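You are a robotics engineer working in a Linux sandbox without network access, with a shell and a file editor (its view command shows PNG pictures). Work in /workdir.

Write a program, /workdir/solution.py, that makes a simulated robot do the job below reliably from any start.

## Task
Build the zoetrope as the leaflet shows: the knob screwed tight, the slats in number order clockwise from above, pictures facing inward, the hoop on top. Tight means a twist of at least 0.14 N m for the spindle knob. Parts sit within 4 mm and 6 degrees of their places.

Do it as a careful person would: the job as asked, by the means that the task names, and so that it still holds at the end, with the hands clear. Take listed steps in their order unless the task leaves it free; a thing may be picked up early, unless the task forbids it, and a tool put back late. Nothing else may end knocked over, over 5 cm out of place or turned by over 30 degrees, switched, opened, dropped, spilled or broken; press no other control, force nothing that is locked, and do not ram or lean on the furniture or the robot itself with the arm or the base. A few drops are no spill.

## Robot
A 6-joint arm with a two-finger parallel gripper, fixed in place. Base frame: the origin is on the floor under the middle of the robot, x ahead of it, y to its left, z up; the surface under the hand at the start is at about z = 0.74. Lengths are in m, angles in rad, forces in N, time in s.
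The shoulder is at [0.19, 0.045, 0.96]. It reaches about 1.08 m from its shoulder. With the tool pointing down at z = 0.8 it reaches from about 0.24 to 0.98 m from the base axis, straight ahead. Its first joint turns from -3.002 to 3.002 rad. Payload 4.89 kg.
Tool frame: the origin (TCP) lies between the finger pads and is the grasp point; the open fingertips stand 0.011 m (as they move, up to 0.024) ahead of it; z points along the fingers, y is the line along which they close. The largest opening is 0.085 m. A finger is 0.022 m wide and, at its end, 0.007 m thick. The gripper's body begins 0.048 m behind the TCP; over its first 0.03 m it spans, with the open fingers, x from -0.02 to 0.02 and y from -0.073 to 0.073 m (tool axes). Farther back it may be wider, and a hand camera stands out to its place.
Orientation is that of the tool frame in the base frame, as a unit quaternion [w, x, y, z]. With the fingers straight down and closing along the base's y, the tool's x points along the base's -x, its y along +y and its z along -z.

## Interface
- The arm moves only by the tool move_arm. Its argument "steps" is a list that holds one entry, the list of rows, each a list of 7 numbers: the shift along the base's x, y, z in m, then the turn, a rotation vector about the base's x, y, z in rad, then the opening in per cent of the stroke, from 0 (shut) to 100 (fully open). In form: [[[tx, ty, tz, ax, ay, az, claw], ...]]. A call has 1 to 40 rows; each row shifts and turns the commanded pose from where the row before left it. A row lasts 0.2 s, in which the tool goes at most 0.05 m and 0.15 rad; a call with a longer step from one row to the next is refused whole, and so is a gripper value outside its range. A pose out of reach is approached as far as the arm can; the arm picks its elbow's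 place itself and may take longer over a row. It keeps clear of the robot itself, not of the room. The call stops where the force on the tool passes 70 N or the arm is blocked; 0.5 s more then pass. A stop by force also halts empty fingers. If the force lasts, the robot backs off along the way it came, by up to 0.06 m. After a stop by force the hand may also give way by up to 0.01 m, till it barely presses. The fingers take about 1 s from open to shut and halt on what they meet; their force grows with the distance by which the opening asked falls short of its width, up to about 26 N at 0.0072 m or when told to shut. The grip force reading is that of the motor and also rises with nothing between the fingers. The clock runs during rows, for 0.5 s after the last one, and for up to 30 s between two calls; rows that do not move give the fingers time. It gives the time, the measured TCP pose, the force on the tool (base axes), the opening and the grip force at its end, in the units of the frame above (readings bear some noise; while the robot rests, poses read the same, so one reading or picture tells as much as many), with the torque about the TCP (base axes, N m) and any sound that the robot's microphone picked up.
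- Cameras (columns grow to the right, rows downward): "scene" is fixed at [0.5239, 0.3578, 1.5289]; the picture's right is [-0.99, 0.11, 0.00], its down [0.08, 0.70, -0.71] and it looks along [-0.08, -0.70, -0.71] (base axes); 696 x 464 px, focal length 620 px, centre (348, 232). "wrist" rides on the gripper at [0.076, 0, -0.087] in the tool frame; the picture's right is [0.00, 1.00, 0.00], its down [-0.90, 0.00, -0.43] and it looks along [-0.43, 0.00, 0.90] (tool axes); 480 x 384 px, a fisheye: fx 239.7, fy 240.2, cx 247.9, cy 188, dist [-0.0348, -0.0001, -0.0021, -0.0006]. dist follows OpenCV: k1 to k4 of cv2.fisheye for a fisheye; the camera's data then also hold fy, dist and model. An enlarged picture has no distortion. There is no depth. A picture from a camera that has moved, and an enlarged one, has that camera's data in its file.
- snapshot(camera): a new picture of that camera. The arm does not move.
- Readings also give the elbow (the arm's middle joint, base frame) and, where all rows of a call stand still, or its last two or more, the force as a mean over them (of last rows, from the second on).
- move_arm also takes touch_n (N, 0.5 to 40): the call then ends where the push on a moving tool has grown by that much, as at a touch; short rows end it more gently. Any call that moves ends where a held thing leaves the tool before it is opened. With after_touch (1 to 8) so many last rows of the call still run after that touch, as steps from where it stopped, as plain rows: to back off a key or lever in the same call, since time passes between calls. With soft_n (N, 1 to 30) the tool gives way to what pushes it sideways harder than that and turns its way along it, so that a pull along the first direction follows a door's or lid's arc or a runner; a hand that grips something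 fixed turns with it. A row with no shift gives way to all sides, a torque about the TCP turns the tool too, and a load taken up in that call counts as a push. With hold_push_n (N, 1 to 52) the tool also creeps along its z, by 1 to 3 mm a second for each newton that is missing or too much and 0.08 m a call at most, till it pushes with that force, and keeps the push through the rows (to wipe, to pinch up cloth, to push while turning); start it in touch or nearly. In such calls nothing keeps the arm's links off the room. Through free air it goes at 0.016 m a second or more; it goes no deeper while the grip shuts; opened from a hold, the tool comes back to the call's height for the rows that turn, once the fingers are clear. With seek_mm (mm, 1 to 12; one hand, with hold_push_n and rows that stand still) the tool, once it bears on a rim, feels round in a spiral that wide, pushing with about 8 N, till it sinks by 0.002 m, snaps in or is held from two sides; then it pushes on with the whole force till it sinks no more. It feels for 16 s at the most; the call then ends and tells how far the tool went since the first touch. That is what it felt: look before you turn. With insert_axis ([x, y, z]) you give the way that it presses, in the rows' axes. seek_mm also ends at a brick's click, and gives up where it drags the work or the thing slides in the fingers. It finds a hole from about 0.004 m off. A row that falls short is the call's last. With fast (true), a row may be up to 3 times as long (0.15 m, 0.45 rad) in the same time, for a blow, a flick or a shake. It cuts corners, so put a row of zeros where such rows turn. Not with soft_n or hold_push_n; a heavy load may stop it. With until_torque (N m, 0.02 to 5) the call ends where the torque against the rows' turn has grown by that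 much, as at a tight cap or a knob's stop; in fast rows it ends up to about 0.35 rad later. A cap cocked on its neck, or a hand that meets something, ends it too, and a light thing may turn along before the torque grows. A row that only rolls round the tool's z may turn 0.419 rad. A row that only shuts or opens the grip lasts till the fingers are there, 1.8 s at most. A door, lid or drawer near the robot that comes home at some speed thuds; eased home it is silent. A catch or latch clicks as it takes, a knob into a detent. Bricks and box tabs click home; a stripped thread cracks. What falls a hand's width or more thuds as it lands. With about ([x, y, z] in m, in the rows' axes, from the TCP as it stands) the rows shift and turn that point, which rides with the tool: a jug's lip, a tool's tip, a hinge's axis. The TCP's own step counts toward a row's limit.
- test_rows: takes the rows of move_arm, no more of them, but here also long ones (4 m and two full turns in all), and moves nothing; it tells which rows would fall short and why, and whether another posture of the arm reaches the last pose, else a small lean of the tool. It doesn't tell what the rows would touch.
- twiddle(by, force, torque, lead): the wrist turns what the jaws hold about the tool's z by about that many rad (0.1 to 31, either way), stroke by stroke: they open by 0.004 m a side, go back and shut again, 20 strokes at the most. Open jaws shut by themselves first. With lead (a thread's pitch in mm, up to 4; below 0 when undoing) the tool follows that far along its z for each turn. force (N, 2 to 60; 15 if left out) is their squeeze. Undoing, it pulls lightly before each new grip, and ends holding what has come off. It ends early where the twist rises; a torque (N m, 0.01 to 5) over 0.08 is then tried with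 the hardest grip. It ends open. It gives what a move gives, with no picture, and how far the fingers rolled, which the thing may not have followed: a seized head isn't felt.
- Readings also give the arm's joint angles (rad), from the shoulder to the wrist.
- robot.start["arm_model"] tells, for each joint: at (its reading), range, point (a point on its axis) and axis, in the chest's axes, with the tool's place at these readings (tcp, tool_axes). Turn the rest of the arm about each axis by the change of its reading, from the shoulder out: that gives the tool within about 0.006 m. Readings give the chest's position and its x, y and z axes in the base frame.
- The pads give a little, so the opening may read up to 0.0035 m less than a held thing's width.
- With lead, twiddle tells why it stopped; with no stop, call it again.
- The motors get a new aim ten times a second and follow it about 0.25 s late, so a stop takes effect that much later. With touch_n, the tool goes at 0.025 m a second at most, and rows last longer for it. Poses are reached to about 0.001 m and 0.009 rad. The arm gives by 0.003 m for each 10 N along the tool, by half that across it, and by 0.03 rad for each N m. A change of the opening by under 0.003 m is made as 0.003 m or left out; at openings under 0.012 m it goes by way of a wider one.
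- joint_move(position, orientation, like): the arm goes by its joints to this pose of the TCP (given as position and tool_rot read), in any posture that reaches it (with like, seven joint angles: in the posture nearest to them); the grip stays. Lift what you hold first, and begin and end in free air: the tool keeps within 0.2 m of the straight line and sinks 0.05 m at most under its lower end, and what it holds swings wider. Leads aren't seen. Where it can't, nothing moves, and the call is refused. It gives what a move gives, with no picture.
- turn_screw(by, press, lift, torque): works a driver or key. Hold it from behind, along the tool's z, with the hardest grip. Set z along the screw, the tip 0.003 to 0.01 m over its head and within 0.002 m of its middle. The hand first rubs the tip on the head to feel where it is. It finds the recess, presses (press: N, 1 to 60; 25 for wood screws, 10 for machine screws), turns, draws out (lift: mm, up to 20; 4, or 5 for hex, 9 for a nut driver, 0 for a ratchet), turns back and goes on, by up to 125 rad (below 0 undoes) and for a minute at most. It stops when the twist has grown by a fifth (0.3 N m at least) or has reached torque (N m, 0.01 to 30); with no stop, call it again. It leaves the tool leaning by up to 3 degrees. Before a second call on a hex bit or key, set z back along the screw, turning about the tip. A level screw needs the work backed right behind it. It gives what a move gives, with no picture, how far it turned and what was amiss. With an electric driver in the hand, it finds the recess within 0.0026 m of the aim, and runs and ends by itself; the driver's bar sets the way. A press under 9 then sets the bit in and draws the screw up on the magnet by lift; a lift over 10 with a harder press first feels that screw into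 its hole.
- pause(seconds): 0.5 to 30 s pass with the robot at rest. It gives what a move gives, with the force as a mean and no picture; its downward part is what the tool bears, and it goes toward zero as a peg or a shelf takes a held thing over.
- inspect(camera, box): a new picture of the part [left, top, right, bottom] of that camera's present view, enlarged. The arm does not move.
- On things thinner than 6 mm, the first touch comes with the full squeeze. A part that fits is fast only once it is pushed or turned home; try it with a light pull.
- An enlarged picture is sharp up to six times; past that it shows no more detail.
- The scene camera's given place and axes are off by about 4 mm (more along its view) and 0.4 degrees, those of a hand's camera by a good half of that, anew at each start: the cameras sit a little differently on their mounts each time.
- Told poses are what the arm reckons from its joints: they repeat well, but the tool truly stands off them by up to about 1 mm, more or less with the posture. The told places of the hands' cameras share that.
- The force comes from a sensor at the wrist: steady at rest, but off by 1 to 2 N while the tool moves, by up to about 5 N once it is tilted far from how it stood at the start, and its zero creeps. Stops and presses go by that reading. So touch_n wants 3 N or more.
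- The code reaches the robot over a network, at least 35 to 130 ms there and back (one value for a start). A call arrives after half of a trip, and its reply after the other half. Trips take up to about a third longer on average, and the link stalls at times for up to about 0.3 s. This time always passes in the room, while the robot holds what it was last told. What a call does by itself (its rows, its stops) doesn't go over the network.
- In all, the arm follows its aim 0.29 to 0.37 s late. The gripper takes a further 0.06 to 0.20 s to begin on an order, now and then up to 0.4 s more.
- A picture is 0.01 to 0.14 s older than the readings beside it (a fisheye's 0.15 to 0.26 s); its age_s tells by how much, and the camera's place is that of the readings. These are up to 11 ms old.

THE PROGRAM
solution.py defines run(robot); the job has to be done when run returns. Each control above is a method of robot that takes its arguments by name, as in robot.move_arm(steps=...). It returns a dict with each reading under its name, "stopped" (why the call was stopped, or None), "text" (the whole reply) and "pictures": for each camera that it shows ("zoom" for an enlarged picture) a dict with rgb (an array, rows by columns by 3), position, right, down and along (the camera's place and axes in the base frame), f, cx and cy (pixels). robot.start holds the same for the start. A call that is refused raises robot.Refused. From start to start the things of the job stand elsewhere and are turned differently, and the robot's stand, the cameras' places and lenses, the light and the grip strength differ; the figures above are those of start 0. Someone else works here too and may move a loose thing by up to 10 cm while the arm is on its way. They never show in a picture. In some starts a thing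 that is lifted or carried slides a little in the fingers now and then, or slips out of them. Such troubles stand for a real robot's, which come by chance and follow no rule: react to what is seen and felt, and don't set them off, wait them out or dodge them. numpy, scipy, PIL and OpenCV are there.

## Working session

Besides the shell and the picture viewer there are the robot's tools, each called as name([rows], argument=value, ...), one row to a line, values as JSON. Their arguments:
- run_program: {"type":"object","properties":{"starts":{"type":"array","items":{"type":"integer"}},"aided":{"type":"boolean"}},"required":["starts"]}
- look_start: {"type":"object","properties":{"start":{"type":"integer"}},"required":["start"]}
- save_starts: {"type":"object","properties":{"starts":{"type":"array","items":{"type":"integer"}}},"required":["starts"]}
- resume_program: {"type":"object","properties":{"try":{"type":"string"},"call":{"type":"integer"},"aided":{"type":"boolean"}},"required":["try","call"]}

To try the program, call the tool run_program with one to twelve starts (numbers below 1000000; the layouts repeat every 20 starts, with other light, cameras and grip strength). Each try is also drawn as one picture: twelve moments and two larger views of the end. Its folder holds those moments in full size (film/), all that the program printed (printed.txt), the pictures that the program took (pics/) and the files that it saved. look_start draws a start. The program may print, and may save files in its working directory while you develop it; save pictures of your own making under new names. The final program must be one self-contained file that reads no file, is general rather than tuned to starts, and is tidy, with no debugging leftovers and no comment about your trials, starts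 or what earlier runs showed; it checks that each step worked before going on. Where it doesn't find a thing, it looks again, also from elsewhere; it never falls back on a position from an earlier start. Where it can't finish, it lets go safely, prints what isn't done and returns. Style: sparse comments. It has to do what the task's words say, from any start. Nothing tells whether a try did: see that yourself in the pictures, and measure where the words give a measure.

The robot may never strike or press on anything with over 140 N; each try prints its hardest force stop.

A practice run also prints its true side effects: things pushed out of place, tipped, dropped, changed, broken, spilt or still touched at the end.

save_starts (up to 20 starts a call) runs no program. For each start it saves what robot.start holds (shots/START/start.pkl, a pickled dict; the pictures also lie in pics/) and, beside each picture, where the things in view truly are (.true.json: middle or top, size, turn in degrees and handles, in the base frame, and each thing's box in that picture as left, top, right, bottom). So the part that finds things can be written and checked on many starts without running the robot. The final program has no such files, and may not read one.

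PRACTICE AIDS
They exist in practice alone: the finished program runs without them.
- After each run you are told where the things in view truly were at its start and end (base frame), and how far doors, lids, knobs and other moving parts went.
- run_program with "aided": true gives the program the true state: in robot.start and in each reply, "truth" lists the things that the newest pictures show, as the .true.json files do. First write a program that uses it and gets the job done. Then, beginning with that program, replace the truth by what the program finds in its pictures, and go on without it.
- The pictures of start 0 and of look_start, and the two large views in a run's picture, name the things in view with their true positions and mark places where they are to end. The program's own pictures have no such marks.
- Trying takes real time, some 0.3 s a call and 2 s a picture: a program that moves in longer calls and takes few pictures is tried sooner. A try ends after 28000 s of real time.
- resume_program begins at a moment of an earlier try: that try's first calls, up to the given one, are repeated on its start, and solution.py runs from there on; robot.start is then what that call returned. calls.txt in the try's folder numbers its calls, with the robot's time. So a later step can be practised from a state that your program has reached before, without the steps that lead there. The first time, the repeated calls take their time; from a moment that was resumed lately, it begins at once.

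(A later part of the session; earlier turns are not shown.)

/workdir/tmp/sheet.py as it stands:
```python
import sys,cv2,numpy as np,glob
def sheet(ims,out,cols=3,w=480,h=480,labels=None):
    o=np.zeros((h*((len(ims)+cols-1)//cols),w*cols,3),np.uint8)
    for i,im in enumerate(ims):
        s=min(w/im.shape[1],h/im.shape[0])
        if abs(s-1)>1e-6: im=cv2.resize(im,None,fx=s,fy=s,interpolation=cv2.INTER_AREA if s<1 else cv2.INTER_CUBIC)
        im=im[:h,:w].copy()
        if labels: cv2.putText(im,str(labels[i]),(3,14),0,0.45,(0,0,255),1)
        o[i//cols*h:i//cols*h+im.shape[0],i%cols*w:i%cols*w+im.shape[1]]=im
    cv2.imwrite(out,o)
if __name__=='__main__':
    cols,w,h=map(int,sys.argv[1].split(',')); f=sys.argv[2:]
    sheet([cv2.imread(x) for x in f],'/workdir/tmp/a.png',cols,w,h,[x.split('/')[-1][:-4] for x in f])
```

View /workdir/tmp/a.png

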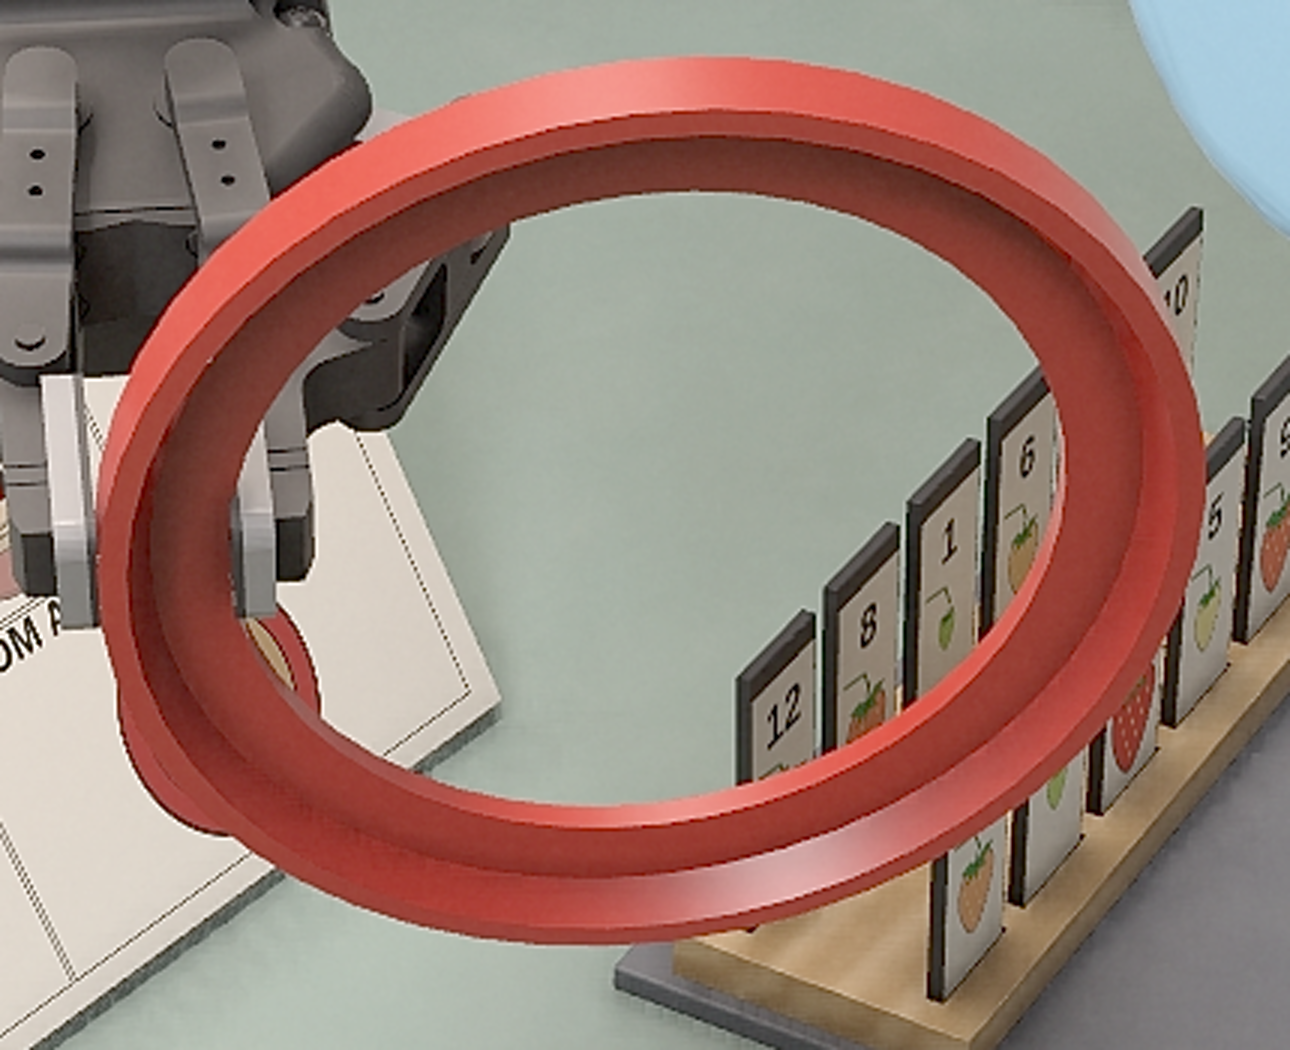

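```bash
cd /workdir
grep '^step' runs/007_start8/printed.txt | cut -c1-170; grep TRY runs/009_start8/printed.txt
```

```text
step [0, 0, 0] [0.3507, -0.3498, 0.9001] [-0.001, 0.434, 0.901, 0.0] [-1.176, 0.063, 0.0, 2.173, 2.234, 1.571, -0.278]
step [0.0002, 0, 0] [0.3507, -0.3498, 0.9001] [-0.001, 0.434, 0.901, 0.0] [-1.176, 0.063, 0.0, 2.173, 2.234, 1.571, -0.278]
step [0.0002, 0, 0] [0.3507, -0.3498, 0.9001] [-0.001, 0.434, 0.901, 0.0] [-1.176, 0.063, 0.0, 2.173, 2.234, 1.571, -0.278]
step [0.0002, 0, 0] [0.3507, -0.3498, 0.9001] [-0.001, 0.434, 0.901, 0.0] [-1.176, 0.063, 0.0, 2.173, 2.234, 1.571, -0.278]
step [0.0002, 0, 0] [0.3518, -0.3498, 0.9003] [-0.001, 0.434, 0.901, 0.0] [-1.175, 0.065, 0.0, 2.171, 2.234, 1.571, -0.276]
step [0.0002, 0, 0] [0.3518, -0.3498, 0.9003] [-0.001, 0.434, 0.901, 0.0] [-1.175, 0.065, 0.0, 2.171, 2.234, 1.571, -0.276]
step [0.0002, 0, 0] [0.3518, -0.3498, 0.9003] [-0.001, 0.434, 0.901, 0.0] [-1.175, 0.065, 0.0, 2.171, 2.234, 1.571, -0.276]
step [-0.0002, 0, 0] [0.3518, -0.3498, 0.9003] [-0.001, 0.434, 0.901, 0.0] [-1.175, 0.065, 0.0, 2.171, 2.234, 1.571, -0.276]
step [-0.0002, 0, 0] [0.3518, -0.3498, 0.9003] [-0.001, 0.434, 0.901, 0.0] [-1.175, 0.065, 0.0, 2.171, 2.234, 1.571, -0.276]
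step [-0.0002, 0, 0] [0.3518, -0.3498, 0.9003] [-0.001, 0.434, 0.901, 0.0] [-1.175, 0.065, 0.0, 2.171, 2.234, 1.571, -0.276]
step [-0.0002, 0, 0] [0.3518, -0.3498, 0.9003] [-0.001, 0.434, 0.901, 0.0] [-1.175, 0.065, 0.0, 2.171, 2.234, 1.571, -0.276]
step [-0.0002, 0, 0] [0.3506, -0.3497, 0.9002] [-0.001, 0.434, 0.901, 0.0] [-1.176, 0.063, 0.0, 2.173, 2.234, 1.571, -0.278]
step [-0.0002, 0, 0] [0.3506, -0.3496, 0.9002] [-0.001, 0.434, 0.901, 0.0] [-1.176, 0.063, 0.0, 2.173, 2.234, 1.571, -0.278]
step [-0.0002, 0, 0] [0.3506, -0.3496, 0.9002] [-0.001, 0.434, 0.901, 0.0] [-1.176, 0.063, 0.0, 2.173, 2.234, 1.571, -0.278]
step [-0.0002, 0, 0] [0.3506, -0.3496, 0.9002] [-0.001, 0.434, 0.901, 0.0] [-1.176, 0.063, 0.0, 2.173, 2.234, 1.571, -0.278]
step [0, 0.0005, 0] [0.3506, -0.3496, 0.9002] [-0.001, 0.434, 0.901, 0.0] [-1.176, 0.063, 0.0, 2.173, 2.234, 1.571, -0.278]
step [0, 0.0005, 0] [0.3502, -0.3488, 0.9001] [-0.001, 0.434, 0.901, 0.0] [-1.176, 0.059, 0.0, 2.176, 2.234, 1.571, -0.279]
step [0, 0.0005, 0] [0.3502, -0.3487, 0.9] [-0.001, 0.434, 0.901, 0.0] [-1.176, 0.059, 0.0, 2.176, 2.234, 1.571, -0.279]
step [0, -0.0005, 0] [0.3502, -0.3487, 0.9] [-0.001, 0.434, 0.901, 0.0] [-1.176, 0.059, 0.0, 2.176, 2.234, 1.571, -0.279]
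step [0, -0.0005, 0] [0.3498, -0.3499, 0.9001] [-0.001, 0.434, 0.901, 0.0] [-1.178, 0.061, 0.0, 2.175, 2.234, 1.571, -0.279]
step [0, -0.0005, 0] [0.3498, -0.3498, 0.9001] [-0.001, 0.434, 0.901, 0.0] [-1.178, 0.061, 0.0, 2.175, 2.234, 1.571, -0.279]
step [0, -0.0005, 0] [0.3507, -0.3509, 0.9002] [-0.001, 0.434, 0.901, 0.0] [-1.176, 0.065, 0.0, 2.171, 2.234, 1.571, -0.279]
step [0, 0, 0.0005] [0.3507, -0.3509, 0.9001] [-0.001, 0.434, 0.901, 0.0] [-1.176, 0.065, 0.0, 2.171, 2.234, 1.571, -0.279]
step [0, 0, 0.0005] [0.3507, -0.351, 0.9011] [-0.001, 0.434, 0.901, 0.0] [-1.176, 0.063, 0.0, 2.169, 2.231, 1.571, -0.279]
step [0, 0, 0.0005] [0.3507, -0.351, 0.901] [-0.001, 0.434, 0.901, 0.0] [-1.176, 0.063, 0.0, 2.169, 2.231, 1.571, -0.279]
step [0, 0, -0.0005] [0.3507, -0.351, 0.901] [-0.001, 0.434, 0.901, 0.0] [-1.176, 0.063, 0.0, 2.169, 2.231, 1.571, -0.279]
step [0, 0, -0.0005] [0.3507, -0.3508, 0.9] [-0.001, 0.434, 0.901, 0.0] [-1.176, 0.065, 0.0, 2.171, 2.234, 1.571, -0.279]
step [0, 0, -0.0005] [0.3507, -0.3508, 0.9001] [-0.001, 0.434, 0.901, 0.0] [-1.176, 0.065, 0.0, 2.171, 2.234, 1.571, -0.279]
step [0, 0, -0.0005] [0.3507, -0.3509, 0.8991] [-0.001, 0.434, 0.901, 0.0] [-1.176, 0.066, 0.0, 2.171, 2.236, 1.571, -0.279]
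TRY 0 0 from [-0.27 -0.32  4.38] to [ 0.09 -0.32 -9.72] [-0.3, -0.2, 0.4] [0.02, -0.05, 0.0] False
TRY 0.001 0 from [1.02 0.39 4.08] to [ 0.97  0.3  -9.42] [-0.3, -0.2, 0.0] [0.05, -0.02, 0.01] False
TRY -0.001 0 from [-1.19 -0.08  4.68] to [-1.21 -0.31 -4.72] [-0.3, -0.3, 1.3] [0.03, -0.05, 0.01] True
TRY 0.002 0 from [1.53 0.06 3.78] to [ 2.25 -0.29 -5.02] [0.3, -0.6, 1.2] [0.08, 0.02, 0.01] True
TRY -0.002 0 from [-1.94  0.41  3.78] to [-1.75  0.52 -4.92] [0.0, -0.9, 1.1] [0.11, -0.03, 0.0] True
TRY 0 0.001 from [-0.36  0.45  3.98] to [-0.39  0.59 -9.92] [-0.6, 0.2, 0.2] [-0.01, -0.06, 0.01] False
TRY 0 -0.001 from [-0.04 -0.71  3.68] to [-0.46 -0.44 -9.62] [-0.4, 0.1, 0.0] [0.01, -0.04, 0.0] False
TRY 0 0.002 from [0.23 1.74 3.38] to [  0.48   1.57 -10.32] [-0.4, 0.0, 0.5] [0.04, -0.04, 0.0] False
TRY 0 0 from [ 0.09 -0.32  3.58] to [  0.48  -0.09 -10.02] [0.0, -0.1, 0.4] [0.04, 0.01, 0.0] False
```

```bash
cd /workdir && ls && cat src/core.py && cat tmp/lib.py
```

```text
pics
runs
shots
solution.py
src
start0
tmp
"""Builds the zoetrope: stacks the spindle, tightens the knob, sets the slats, lays the hoop on."""
from collections import namedtuple

import cv2
import numpy as np
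from scipy.optimize import linear_sum_assignment
from scipy.spatial.transform import Rotation

UP = np.array([0.0, 0.0, 1.0])
TABLE = 0.74
MAT = TABLE + 0.008

# face and hole are the radii of a ring's upper edges; upper and lower, its edges' heights from its middle.
Kind = namedtuple("Kind", "name radius height face hole upper lower")
COLUMN = Kind("wooden column", 0.016, 0.030, 0.0161, 0.0055, 0.0140, -0.014)
COLLAR = Kind("brass collar", 0.012, 0.008, 0.01155, 0.0062, 0.0040, -0.004)
BEARING = Kind("ball bearing", 0.014, 0.009, 0.0136, 0.0062, 0.0045, -0.004)
KNOB = Kind("knob", 0.014, 0.017, 0.0134, 0.0043, 0.0085, -0.0035)
SLOT_CIRCLE, SLOT_LONG, SLOT_WIDE, SLOT_DEEP = 0.074, 0.0346, 0.0043, 0.012

STROKE = 0.085
WRIST_RANGE = 2.98
CAMERA_AT = np.array([0.076, 0.0, -0.086])
CAMERA_AXES = np.array([[0, 1, 0], [-0.9024, 0, -0.431], [-0.431, 0, 0.9024]]).T
FISHEYE = dict(f=240.0, cx=247.9, cy=188.0, dist=[-0.0348, -0.0001, -0.0021, -0.0006])


class Trouble(Exception):
    """A step that could not be done."""


def unit(v):
    v = np.asarray(v, float)
    return v / np.maximum(np.linalg.norm(v, axis=-1, keepdims=True), 1e-12)


def wrap(a):
    return (a + np.pi) % (2 * np.pi) - np.pi


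def heading(a):
    return np.stack([np.cos(a), np.sin(a), np.zeros_like(a)], -1)


def bearing_of(v):
    return float(np.arctan2(v[1], v[0]))


def at_height(p, z):
    return np.array([p[0], p[1], z])


def apart(p, q):
    return float(np.hypot(p[0] - q[0], p[1] - q[1]))


def turn(rotvec):
    return Rotation.from_rotvec(rotvec).as_matrix()


def rotvec_of(R):
    return Rotation.from_matrix(R).as_rotvec()


def swing(a, b):
    """The shortest rotation vector that takes the direction a to b."""
    axis = np.cross(a, b)
    return unit(axis) * np.arctan2(np.linalg.norm(axis), np.dot(a, b))


def down(yaw, lean=0.0):
    """Fingers down, the camera looking along yaw; lean raises the camera's side."""
    R = np.column_stack([-heading(yaw), heading(yaw + np.pi / 2), -UP])
    return turn(R[:, 1] * lean) @ R


def yaw_and_tilt(R):
    tilt = swing(-UP, R[:, 2])
    return bearing_of(-(turn(-tilt) @ R)[:, 0]), tilt


def fingertip(width):
    """How far the fingertips stand ahead of the TCP at this opening."""
    return np.sqrt(0.05715 ** 2 - (width / 2 - 0.0051) ** 2) - 0.0327


class Arm:
    def __init__(self, robot):
        self.robot = robot
        self.read(robot.start)
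        self.aim = self.p, self.R
        self.claw = float(np.clip(100 * self.width / STROKE, 0, 100))

    def read(self, reply):
        self.reply = reply
        self.p = np.array(reply["position"], float)
        self.R = Rotation.from_quat(np.roll(reply["tool_rot"], -1)).as_matrix()
        self.width = reply["gripper_width"]
        self.joints = reply["joint angles"]
        self.force = np.array(reply.get("mean force", reply["contact_force"]), float)

    @staticmethod
    def shoulder(p, R):
        wrist = p - 0.242 * R[:, 2] - [0.06, 0, 0]
        return bearing_of(wrist) - np.arcsin(min(1.0, 0.1326 / np.hypot(wrist[0], wrist[1])))

    def wrist(self, p, R):
        """The last joint's angle at this pose."""
        link = np.cross(heading(self.shoulder(p, R) + np.pi / 2), R[:, 2])
        return float(np.arctan2(-link @ R[:, 1], link @ R[:, 0]))

    def rows(self, poses, step, swivel):
        """Rows through the poses, turning the way that the wrist's range allows."""
        (p0, R0), rows = self.aim, []
        roll0 = self.joints[-1] + wrap(self.wrist(p0, R0) - self.joints[-1])
        for p1, R1 in poses:
            (yaw0, tilt0), (yaw1, tilt1) = yaw_and_tilt(R0), yaw_and_tilt(R1)
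            roll1 = self.wrist(p1, R1)
            sweep = self.shoulder(p1, R1) - self.shoulder(p0, R0) - (roll1 - roll0)
            sweep += wrap(yaw1 - yaw0 - sweep)
            bend = np.linalg.norm(tilt1 - tilt0)
            n = int(np.ceil(max(1, np.linalg.norm(p1 - p0) / step, (abs(sweep) + bend) / swivel, bend / 0.15)))
            for s in np.arange(1, n + 1) / n:
                R = turn(tilt0 + s * (tilt1 - tilt0)) @ down(yaw0 + s * sweep)
                rows.append([*((p1 - p0) / n).tolist(), *rotvec_of(R @ R0.T).tolist(), self.claw])
                R0 = R
            p0, roll0 = p1, roll1
        return rows

    def reaches(self, *poses):
        if any(abs(self.wrist(p, R)) > WRIST_RANGE for p, R in poses):
            return False
        rows = self.rows(poses, 0.25, 0.8)
        try:
            return "would fall short" not in self.robot.test_rows(steps=[rows])["text"]
        except self.robot.Refused:
            return False

    def send(self, rows, **options):
        """Runs the rows; False if they were stopped or fell short."""
        for i in range(0, len(rows), 40):
            self.read(self.robot.move_arm(steps=[rows[i:i + 40]], **options))
            p, R = self.aim
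            for row in rows[i:i + 40]:
                p, R = p + row[:3], turn(row[3:6]) @ R
            self.aim = p, R
            if self.reply["stopped"] or "out of reach" in self.reply["text"]:
                self.aim = self.p, self.R
                return False
        return True

    def still(self, n):
        return [[0.0] * 6 + [self.claw]] * n

    def go(self, *poses, step=0.048, rest=0, opening=None):
        if opening is not None:
            self.claw = float(np.clip(100 * opening / STROKE, 0, 100))
        rows = self.rows(poses, step, 0.36)
        fast = any(np.linalg.norm(r[:3]) > 0.0495 or np.linalg.norm(r[3:6]) > 0.148 for r in rows)
        return self.send(rows + self.still(rest), **({"fast": True} if fast else {}))

    def feel(self, p, R, force, step=0.005):
        """Moves gently toward the pose; False where it meets something on the way."""
        return self.send(self.rows([(p, R)], step, 0.1), touch_n=force)

    def grip(self, opening):
        self.claw = float(np.clip(100 * opening / STROKE, 0, 100))
        self.send(self.still(1))
        return self.width


class View:
    """An undistorted picture with its camera; fix corrects the camera's place on its mount."""

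    def __init__(self, picture, fix=np.zeros(6)):
        self.image = cv2.GaussianBlur(np.asarray(picture["rgb"], np.float32), (0, 0), 0.8)
        self.f = picture["f"]
        self.centre = np.array([picture["cx"], picture["cy"]]) - 0.5
        u, _, vt = np.linalg.svd(np.column_stack([picture[k] for k in ("right", "down", "along")]))
        self.told = np.array(picture["position"], float), u @ vt
        self.grains = {}
        self.correct(fix)

    def correct(self, fix):
        p, axes = self.told
        self.p, self.axes = p + axes @ fix[:3], axes @ turn(fix[3:])

    def pixel(self, points):
        q = (points - self.p) @ self.axes
        return self.centre + self.f * q[..., :2] / np.maximum(q[..., 2:], 1e-3)

    def onto(self, point, z):
        """Where the line of sight through the point meets the height z."""
        return self.p + (point - self.p) * (z - self.p[2]) / (point[2] - self.p[2])

    def grain(self, blur):
        """The direction of the edges, as a vector of twice their normal's angle."""
        if blur not in self.grains:
            light = np.log(self.image + 25)
            gx, gy = (cv2.Sobel(light, -1, *d, scale=1 / 8) for d in ((1, 0), (0, 1)))
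            xx, yy, xy = (gx * gx).mean(-1), (gy * gy).mean(-1), (gx * gy).mean(-1)
            field = np.dstack([xx - yy, 2 * xy]) / (xx + yy + 0.025 ** 2)[..., None]
            self.grains[blur] = cv2.GaussianBlur(field, (0, 0), blur)
        return self.grains[blur]

    def inside(self, pixels, margin=1):
        size = np.array(self.image.shape[1::-1])
        return np.all((pixels >= margin) & (pixels <= size - 1 - margin), -1)

    def sample(self, pixels, image=None):
        image = self.image if image is None else image
        grid = np.asarray(pixels, np.float32)
        flat = np.clip(grid.reshape(-1, grid.shape[-2], 2), -1e4, 1e4)
        out = cv2.remap(image, flat, None, cv2.INTER_LINEAR, borderMode=cv2.BORDER_REPLICATE)
        return out.reshape(grid.shape[:-1] + image.shape[2:])

    def plan(self, centre, half, res):
        """The picture laid on a level plane: colours, where they are valid, and the points."""
        g = np.arange(-half, half + res / 2, res)
        points = centre + np.stack([*np.meshgrid(g, g), np.zeros((len(g), len(g)))], -1)
        pixels = self.pixel(points)
        return self.sample(pixels), self.inside(pixels), points


def fisheye_pixels(slopes):
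    across = np.maximum(np.linalg.norm(slopes, axis=-1, keepdims=True), 1e-9)
    t = np.arctan(across)
    t = t * (1 + sum(k * t ** (2 * i + 2) for i, k in enumerate(FISHEYE["dist"])))
    return np.array([FISHEYE["cx"], FISHEYE["cy"]]) + FISHEYE["f"] * t * slopes / across


def around(centre, radius):
    return centre + radius * heading(np.arange(8) * np.pi / 4)


def hand_picture(arm, points):
    """An enlarged picture of the hand camera that takes in these points."""
    q = ((points - arm.p) @ arm.R - CAMERA_AT) @ CAMERA_AXES
    slopes = np.clip(q[:, :2] / np.maximum(q[:, 2:], 0.01), [-1.5, -0.95], [1.5, 0.9])
    middle, half = (slopes.max(0) + slopes.min(0)) / 2, max(np.ptp(slopes, axis=0).max() / 2, 0.17)
    grid = np.stack(np.meshgrid(*[np.linspace(-half, half, 5)] * 2), -1)
    px = fisheye_pixels(middle + grid)
    box = np.clip([px[:, 0, 0].max(), px[0, :, 1].max(), px[:, -1, 0].min(), px[-1, :, 1].min()], 0, [480, 384] * 2)
    return arm.robot.inspect(camera="wrist", box=[int(round(b)) for b in box])["pictures"]["zoom"]
import sys,pickle,glob,time,json
sys.path.insert(0,'/workdir/tmp')
from sheet import sheet
import os
for f in ('core','vision','job'):
    if os.path.exists(f'/workdir/src/{f}.py'): exec(compile(open(f'/workdir/src/{f}.py').read(),f'/workdir/src/{f}.py','exec'))
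np.set_printoptions(suppress=True,linewidth=170,precision=4)
def logs(pat='011'):
    for f in sorted(glob.glob(f'/workdir/runs/{pat}_start*/log.pkl')):
        yield int(f.split('start')[1].split('/')[0]),pickle.load(open(f,'rb'))
def draw(v,*outs,crop=None,scale=1):
    im=np.clip(v.image[...,::-1],0,255).astype(np.uint8).copy()
    if scale!=1: im=cv2.resize(im,None,fx=scale,fy=scale,interpolation=cv2.INTER_CUBIC)
    for o,col in zip(outs,[(0,0,255),(255,0,0),(0,255,0),(255,0,255)]*9):
        for p in (v.pixel(o[0][o[2]])+.5)*scale-.5: cv2.circle(im,tuple(int(round(q*16)) for q in np.clip(p,-999,9999)),20,col,-1,shift=4)
    if crop is not None:
        c=((v.pixel(crop[0]))*scale).astype(int); h=int(crop[1]*scale); im=cv2.copyMakeBorder(im,h,h,h,h,0)[max(c[1],0):c[1]+2*h,max(c[0],0):c[0]+2*h]
    return im
```

```bash
cd /workdir && cat src/vision.py
```

```text
# Outlines are (points, tangents, seen); seen from the camera, a shape lies left of its tangents.

def circle(centre, radius, axis=UP, n=48):
    outward = heading(np.arange(n) * 2 * np.pi / n) @ turn(swing(UP, axis)).T
    return centre + radius * outward, np.cross(axis, outward), np.ones(n, bool)


def line(a, b, n):
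    return a + np.outer((np.arange(n) + 0.5) / n, b - a), np.tile(unit(b - a), (n, 1)), np.ones(n, bool)


def box(centre, long, short, n=7):
    """A rectangle from its half sides, less its corners."""
    sides = [line(centre + s * (-0.85 * long - short), centre + s * (0.85 * long - short), n) for s in (1, -1)]
    ends = [line(centre + s * (long - 0.7 * short), centre + s * (long + 0.7 * short), 2) for s in (1, -1)]
    return join(*sides, *ends)


def join(*outlines):
    return tuple(np.concatenate(part) for part in zip(*outlines))


def where(outline, seen):
    return outline[0], outline[1], outline[2] & seen


def normals_in(view, points, tangents):
    at = view.pixel(points)
    along = unit(view.pixel(points + 1e-4 * tangents) - at)
    return at, along[..., ::-1] * [-1, 1]


def trace(view, outline, reach, shade):
    """The strongest edge across each point of an outline; shade is the change of colour outward."""
    at, normals = normals_in(view, *outline[:2])
    steps = np.arange(-reach - 1, reach + 1.01, 0.5)
    profile = view.sample(at[:, None] + normals[:, None] * steps[:, None])
    slope = profile[:, 2:] - profile[:, :-2]
    slope = np.linalg.norm(slope, axis=-1) / np.sqrt(3) if shade is None else slope @ shade
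    peak, rows = np.argmax(slope[:, 1:-1], 1) + 1, np.arange(len(at))
    before, top, after = (slope[rows, peak + k] for k in (-1, 0, 1))
    offset = steps[peak + 1] + np.clip(0.25 * (before - after) / np.minimum(before - 2 * top + after, -1e-6), -0.5, 0.5)
    seen = outline[2] & view.inside(at, reach + 2)
    return at + normals * offset[:, None], normals, seen, seen & (top > 2.5)


def fit(views, model, guess, spread, reaches, shade=None):
    """Fits model(x, view), an outline, to the edges; gives x and the share of it that is found."""
    guess = np.array(guess, float)
    x, stiffness = guess.copy(), (0.5 / np.asarray(spread, float)) ** 2
    for reach in reaches:
        traces = [trace(view, model(x, view), reach, shade) for view in views]
        seen, clear = (np.concatenate([t[k] for t in traces]) for k in (2, 3))

        def misses(y):
            outlines = [model(y, view)[0] for view in views]
            return np.concatenate([((v.pixel(o) - t[0]) * t[1]).sum(1) for v, o, t in zip(views, outlines, traces)])

        first = misses(x)
        slopes = np.stack([(misses(x + d) - first) / 1e-6 for d in 1e-6 * np.eye(len(x))], 1)
        miss = first
        for scale in np.geomspace(reach, max(0.5, reach / 5), 8):
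            weighted = slopes.T * clear / (1 + (miss / scale) ** 2)
            step = -np.linalg.solve(weighted @ slopes + np.diag(stiffness), weighted @ first + stiffness * (x - guess))
            miss = first + slopes @ step
        x += step
    return x, float(np.sum(clear & (np.abs(miss) < 1)) / max(seen.sum(), 0.3 * len(seen)))


def search(views, model, reach, step):
    """Slides model(view), an outline, about in the level; gives its best agreement with the edges, and the shift."""
    g = np.arange(-round(reach / step), round(reach / step) + 1) * step
    shifts = np.stack(np.meshgrid(g, g, [0.0]), -1).reshape(-1, 3)
    scores = 0
    for view in views:
        points, tangents, seen = model(view)
        x, y = normals_in(view, points[seen], tangents[seen])[1].T
        blur = max(1, round(0.5 * step * view.f / np.linalg.norm(points.mean(0) - view.p)))
        pixels = view.pixel(points[seen] + shifts[:, None])
        agreement = (view.sample(pixels, view.grain(blur)) * np.column_stack([x * x - y * y, 2 * x * y])).sum(-1)
        scores = scores + (agreement * view.inside(pixels)).mean(1) / len(views)
    return float(scores.max()), shifts[scores.argmax()]


def tipped(x):
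    return turn([x[0], x[1], 0.0])[:, 2]


def ring_outline(kind, centre, axis, eye):
    sight = unit(eye - centre)
    axis = axis if sight @ axis > 0 else -axis
    top, foot = centre + kind.upper * axis, centre + kind.lower * axis
    open_face = sight @ axis > 0.2
    face, hole, rim = circle(top, kind.face, axis, 40), circle(top, kind.hole, axis, 24), circle(foot, kind.radius, axis, 32)
    side = kind.radius * unit(np.cross(axis, sight))
    n = round(kind.height / 0.003)
    steep = np.linalg.norm(np.cross(axis, sight)) * kind.height > 0.005
    return join(where(face, open_face | ((face[0] - top) @ sight > 0)), where(hole, open_face),
                where(rim, (rim[0] - foot) @ sight > 0.15 * kind.radius),
                *[where(line(foot + s * side, top + s * side, n), steep) for s in (1, -1)])


def rest_height(kind, axis):
    """How high the middle of a ring stands over its lowest point."""
    return kind.height / 2 * abs(axis[2]) + kind.radius * np.hypot(axis[0], axis[1])


def fit_ring(views, kind, centre, axis, spread, reaches=(6, 4, 3, 2, 2)):
    """Middle, axis and share found; the radii may give a little, as the bevels shine or not."""
    frame = turn(swing(UP, axis))

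    def model(x, view):
        return ring_outline(kind._replace(face=x[5], hole=x[6]), x[:3], frame @ tipped(x[3:]), view.p)

    x, share = fit(views, model, [*centre, 0, 0, kind.face, kind.hole], [*spread, 5e-5, 5e-5], reaches)
    alike = abs(x[5] - kind.face) < 0.0007 and abs(x[6] - kind.hole) < 0.0009
    return x[:3], frame @ tipped(x[3:]), share * alike


def find_ring(views, kind, near, reach=0.008):
    """The pose of a ring that stands, leans or lies about there: middle, axis, share of it found."""
    poses = [(TABLE, UP), (MAT, UP)]
    for tilt, n in ((0.3, 8), (0.6, 12)):
        poses += [(TABLE, np.cos(tilt) * UP + np.sin(tilt) * way) for way in heading(np.arange(n) * 2 * np.pi / n)]
    poses += [(floor, way) for floor in (TABLE, MAT) for way in heading(np.arange(16) * np.pi / 16)]
    tried = []
    for floor, axis in poses:
        centre = at_height(near, floor + rest_height(kind, axis))
        score, shift = search(views, lambda view: ring_outline(kind, centre, axis, view.p), reach, 0.001)
        tried.append((score, centre + shift, axis))
    tried.sort(key=lambda t: -t[0])
    fits = [fit_ring(views, kind, centre, axis, [0.003] * 3 + [0.1] * 2) for _, centre, axis in tried[:6]]
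    centre, axis, share = max(fits, key=lambda f: f[2])
    return centre, axis * np.sign(axis[2] + 1e-9), share


def slot_outline(centre, angle):
    return box(centre + SLOT_CIRCLE * heading(angle), SLOT_LONG / 2 * heading(angle + np.pi / 2),
               -SLOT_WIDE / 2 * heading(angle))


def drum_outline(centre, yaw, tilt=(0.0, 0.0)):
    points, tangents, seen = SLOTS
    R = turn([*tilt, 0.0]) @ turn(yaw * UP)
    return centre + points @ R.T, tangents @ R.T, seen


SLOTS = join(*[slot_outline(np.zeros(3), -k * np.pi / 6) for k in range(12)])
FIXED = 1e-7
BRIGHTER = np.ones(3) / 3
LESS_RED = np.array([-1.0, 0.5, 0.5])


def find_drum(view, near, reach=0.012):
    """The middle of the drum floor's face, the direction of one slot, and the share found."""
    tried = [(*search([view], lambda _: drum_outline(near, yaw), reach, 0.002), yaw) for yaw in np.arange(12) * np.pi / 72]
    _, shift, yaw = max(tried, key=lambda t: t[0])
    x, share = fit([view], lambda x, view: drum_outline(x[:3], x[3]), [*near + shift, yaw],
                   [0.005, 0.005, 0.005, 0.05], (7, 4, 3, 2), BRIGHTER)
    return x[:3], x[3], share


def calibrate(views, centre, yaw):
    """The hand camera's offset on its mount, from views of the drum floor from several sides."""
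    def model(x, view):
        view.correct(x[:6])
        return drum_outline(x[6:9], x[9])

    x, share = fit(views, model, [0] * 6 + [*centre, yaw], [0.002] * 3 + [0.004] * 3 + [0.005] * 3 + [0.05],
                   (12, 8, 5, 3, 2, 2), BRIGHTER)
    return x[:6], x[6:9], x[9], share


def tones(colours):
    """Logarithms of brightness, of red over green and of green over blue."""
    red, green, blue = np.moveaxis(np.log(np.asarray(colours, np.float32) + 15), -1, 0)
    return np.stack([(red + green + blue) / 3, red - green, green - blue], -1)


def redness(tone):
    return tone[..., 1] - np.maximum(tone[..., 2], 0)


def woodness(tone):
    return np.minimum(tone[..., 1] + tone[..., 2], 2 * tone[..., 2])


def find_round(view, centre, half, shade, rims):
    """The likeliest place of a big round thing; rims pairs each radius with the shade's rise inward."""
    res, gap = 0.004, 0.009
    colours, valid, points = view.plan(at_height(centre, 0.757), half, res)
    field, score = np.where(valid, shade(tones(colours)), np.nan).astype(np.float32), 0
    for radius, rise in rims:
        for way in heading(np.arange(24) * np.pi / 12):
            inner, outer = (cv2.warpAffine(field, np.column_stack([np.eye(2), -way[:2] * r / res]), field.shape,
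                                           borderValue=np.nan) for r in (radius - gap, radius + gap))
            score = score + np.nan_to_num(np.clip((inner - outer) / rise, -1, 1)) / (24 * len(rims))
    score = cv2.GaussianBlur(score, (0, 0), 1.2)
    return float(score.max()), points[np.unravel_index(score.argmax(), score.shape)]


def disc(outer, inner=0.0):
    g = np.arange(-int(outer), int(outer) + 1)
    r = np.hypot(*np.meshgrid(g, g))
    kernel = ((r <= outer) & (r >= inner)).astype(np.float32)
    return kernel / kernel.sum()


class Plan:
    """What lies about on the table, seen from above; grounds are the tones of the table and the mats."""

    def __init__(self, view, grounds, centre, half, res=0.002):
        colours, self.valid, self.points = view.plan(centre, half, res)
        self.res, self.tone = res, tones(colours)
        self.lighter = self.tone[..., 0] - tones(cv2.medianBlur(colours.astype(np.uint8), 2 * round(0.035 / res) + 1))[..., 0]
        away = np.stack([np.linalg.norm((self.tone - g) * [0.08, 1, 1], axis=-1) for g in grounds])
        self.mat = (away[1] < away[0]) * 1.0
        self.odd = np.clip(np.maximum(away.min(0) / 0.04, np.abs(self.lighter) / 0.25) - 1, 0, 1).astype(np.float32) * self.valid
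        self.table = grounds[0]

    def at(self, field, points):
        cells = np.round((points[..., :2] - self.points[0, 0, :2]) / self.res).astype(int)
        inside = np.all((cells >= 0) & (cells < len(field)), -1)
        cells = np.clip(cells, 0, len(field) - 1)
        return field[cells[..., 1], cells[..., 0]] * inside

    def spots(self):
        """Small things that lie free: for each its place and how unlike each kind of ring it looks."""
        kernel = np.pad(disc(6), 9) - disc(15, 11)
        score = cv2.GaussianBlur(cv2.filter2D(self.odd, -1, kernel), (0, 0), 1.5)
        whole = cv2.erode(self.valid * 1.0, np.ones((17, 17))) > 0
        found = []
        for i in zip(*np.nonzero((score == cv2.dilate(score, np.ones((17, 17)))) & (score > 0.35) & whole)):
            distance = np.linalg.norm(self.points - self.points[i], axis=-1)
            own = (distance < 0.013) & (self.odd > 0.5)
            size = self.res * np.sqrt(self.odd[distance < 0.021].sum() / np.pi)
            looks = np.array([size, np.median(self.lighter[own]), *(np.median(self.tone[own], 0) - self.table)[1:]])
            doubt = (max(0.0, 0.7 - score[i]) / 0.1) ** 2
            found.append((self.points[i], {kind: doubt + (((looks - usual) / spread) ** 2).sum() for kind, (usual, spread) in LOOKS.items()}))
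        return found


# Radius, lightness and two tones against the table's: what is usual and by how much it varies.
LOOKS = {COLUMN: ([0.019, 0.0, 0.26, 0.24], [0.002, 0.5, 0.08, 0.08]),
         COLLAR: ([0.014, 0.0, 0.2, 0.4], [0.002, 0.5, 0.1, 0.18]),
         BEARING: ([0.014, 0.0, 0.12, -0.04], [0.002, 0.5, 0.06, 0.06]),
         KNOB: ([0.016, -0.7, 0.13, -0.06], [0.002, 0.2, 0.06, 0.06])}


def ground_tones(base_view, base, drum_view, drum):
    table = np.median(tones(base_view.sample(base_view.pixel(circle(base, 0.095)[0]))), 0)
    beside = tones(drum_view.sample(drum_view.pixel(np.vstack([circle(drum, r)[0] for r in (0.105, 0.125)]))))
    other = np.linalg.norm((beside - table)[:, 1:], axis=1) > 0.06
    return table, np.median(beside[other] if other.mean() > 0.15 else beside, 0)


def slat_axes(facing, lean=0.0):
    """Across a slat, out of its picture, and up."""
    across = heading(facing - np.pi / 2)
    return turn(across * lean) @ np.column_stack([across, heading(facing), UP])


def face_outline(foot, axes):
    """The border of a slat's picture, and the line where the slat leaves the rack."""
    a, b, c, d, e, f = foot + np.array([[-0.016, 0.002, 0.03], [-0.016, 0.002, 0.082], [0.016, 0.002, 0.082], [0.016, 0.002, 0.03],
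                                        [-0.015, 0.0023, SLOT_DEEP], [0.015, 0.0023, SLOT_DEEP]]) @ axes.T
    return join(line(a, b, 6), line(b, c, 6), line(c, d, 6), line(e, f, 4))


def rack_place(centre, facing, place):
    return centre + slat_axes(facing) @ [0.045 * (place % 6 - 2.5), 0.0275 - 0.055 * (place // 6), 0]


def rough_rack(plan):
    """How well a rack shows, its middle and the way that it faces, toward the robot."""
    field = plan.odd * (redness(plan.tone) < 0.3) * np.clip((plan.table[0] + 0.1 - plan.tone[..., 0]) / 0.3, 0.3, 1)
    field = cv2.resize(field.astype(np.float32), None, fx=1 / 3, fy=1 / 3, interpolation=cv2.INTER_AREA)
    g = np.arange(-32, 33) * 3 * plan.res
    grid, best = np.stack([*np.meshgrid(g, g), np.zeros((65, 65))], -1), (-1,)
    for facing in np.arange(48) * np.pi / 48:
        x, y, _ = np.moveaxis(np.abs(grid @ slat_axes(facing)), -1, 0)
        inner, outer = (x < 0.135) & (y < 0.045), (x < 0.165) & (y < 0.085)
        rim = outer & ~inner
        score = cv2.filter2D(field, -1, inner / inner.sum() - rim / rim.sum(), borderType=cv2.BORDER_CONSTANT)
        row, column = np.unravel_index(score.argmax(), score.shape)
        if score.max() > best[0]:
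            best = score.max(), plan.points[3 * row + 1, 3 * column + 1], facing
    score, centre, facing = best
    return score, at_height(centre, MAT), facing + np.pi * (heading(facing) @ centre > 0)


def rack_outline(centre, facing, places, leans):
    return join(*[face_outline(rack_place(centre, facing, i), slat_axes(facing, lean)) for i, lean in zip(places, leans)])


def search_rack(view, centre, facing, places):
    tried = [(*search([view], lambda _: rack_outline(centre, facing + d, places, [0] * 12), 0.033, 0.003), facing + d)
             for d in np.arange(-7, 8) * 0.025]
    _, shift, facing = max(tried, key=lambda t: t[0])
    return centre + shift, facing


def fit_rack(view, centre, facing, places):
    """The rack's middle and facing, and for each of these places the slat's foot, axes and share found."""
    n = len(places)
    x, _ = fit([view], lambda x, _: rack_outline(at_height(x, MAT), x[2], places, x[3:]), [*centre[:2], facing] + [0] * n,
               [0.003, 0.003, 0.0005 * n] + [0.02] * n, (9, 6, 4, 3, 2), -BRIGHTER)
    centre, facing, slats = at_height(x, MAT), x[2], {}
    across = slat_axes(facing)[:, 0]
    for place, lean in zip(places, x[3:]):
        foot = rack_place(centre, facing, place)
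        y, share = fit([view], lambda y, _: face_outline(foot + y[0] * across, slat_axes(facing, y[1])),
                       [0, lean], [0.001, 0.01], (3, 2), -BRIGHTER)
        slats[place] = foot + y[0] * across, slat_axes(facing, y[1]), share
    return centre, facing, slats


def numeral(number):
    """A number as the slats show it, at 2 pixels a millimetre."""
    digits = []
    for digit in str(number):
        cells = np.array([[c == "#" for c in row.split()[int(digit)]] for row in DIGITS], np.float32)
        digits.append(cv2.resize(cells, (17, 25), interpolation=cv2.INTER_LINEAR))
    text = np.hstack([np.pad(d, ((3, 3), (1, 1))) for d in digits])
    margin = (46 - text.shape[1]) // 2
    return cv2.GaussianBlur(np.pad(text, ((0, 0), (margin, 46 - text.shape[1] - margin))), (0, 0), 1.6)


DIGITS = """
.####. ..##.. .####. .####. ...##. ###### .####. ###### .####. .####.
##..## ####.. ##..## ##..## ..###. ##.... ##..#. ....## ##..## ##..##
##..## ..##.. ....## ....## .#.##. ##.... ##.... ...##. ##..## ##..##
##..## ..##.. ...##. ..###. .#.##. #####. #####. ...##. .####. ##..##
##..## ..##.. ..##.. ...##. #..##. ....## ##..## ..##.. .####. .#####
##..## ..##.. .##... ....## ###### ....## ##..## ..##.. ##..## ....##
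##..## ..##.. ##.... ##..## ...##. ##..## ##..## .##... ##..## .#..##
.####. ###### ###### .####. ...##. .####. .####. .##... .####. .####.
""".strip().splitlines()


def number_scores(view, foot, axes):
    """How well the print on a slat matches each of the numbers 1 to 12."""
    x, z = np.meshgrid(np.arange(0.0135, -0.0136, -0.0005), np.arange(0.079, 0.056, -0.0005))
    ink = -view.sample(view.pixel(foot + np.stack([x, np.full_like(x, 0.002), z], -1) @ axes.T)).mean(-1)
    ink, *numerals = [a - cv2.GaussianBlur(a, (0, 0), 4) for a in [ink] + [numeral(n) for n in range(1, 13)]]
    return np.array([cv2.matchTemplate(ink, n, cv2.TM_CCOEFF_NORMED).max() for n in numerals])
```

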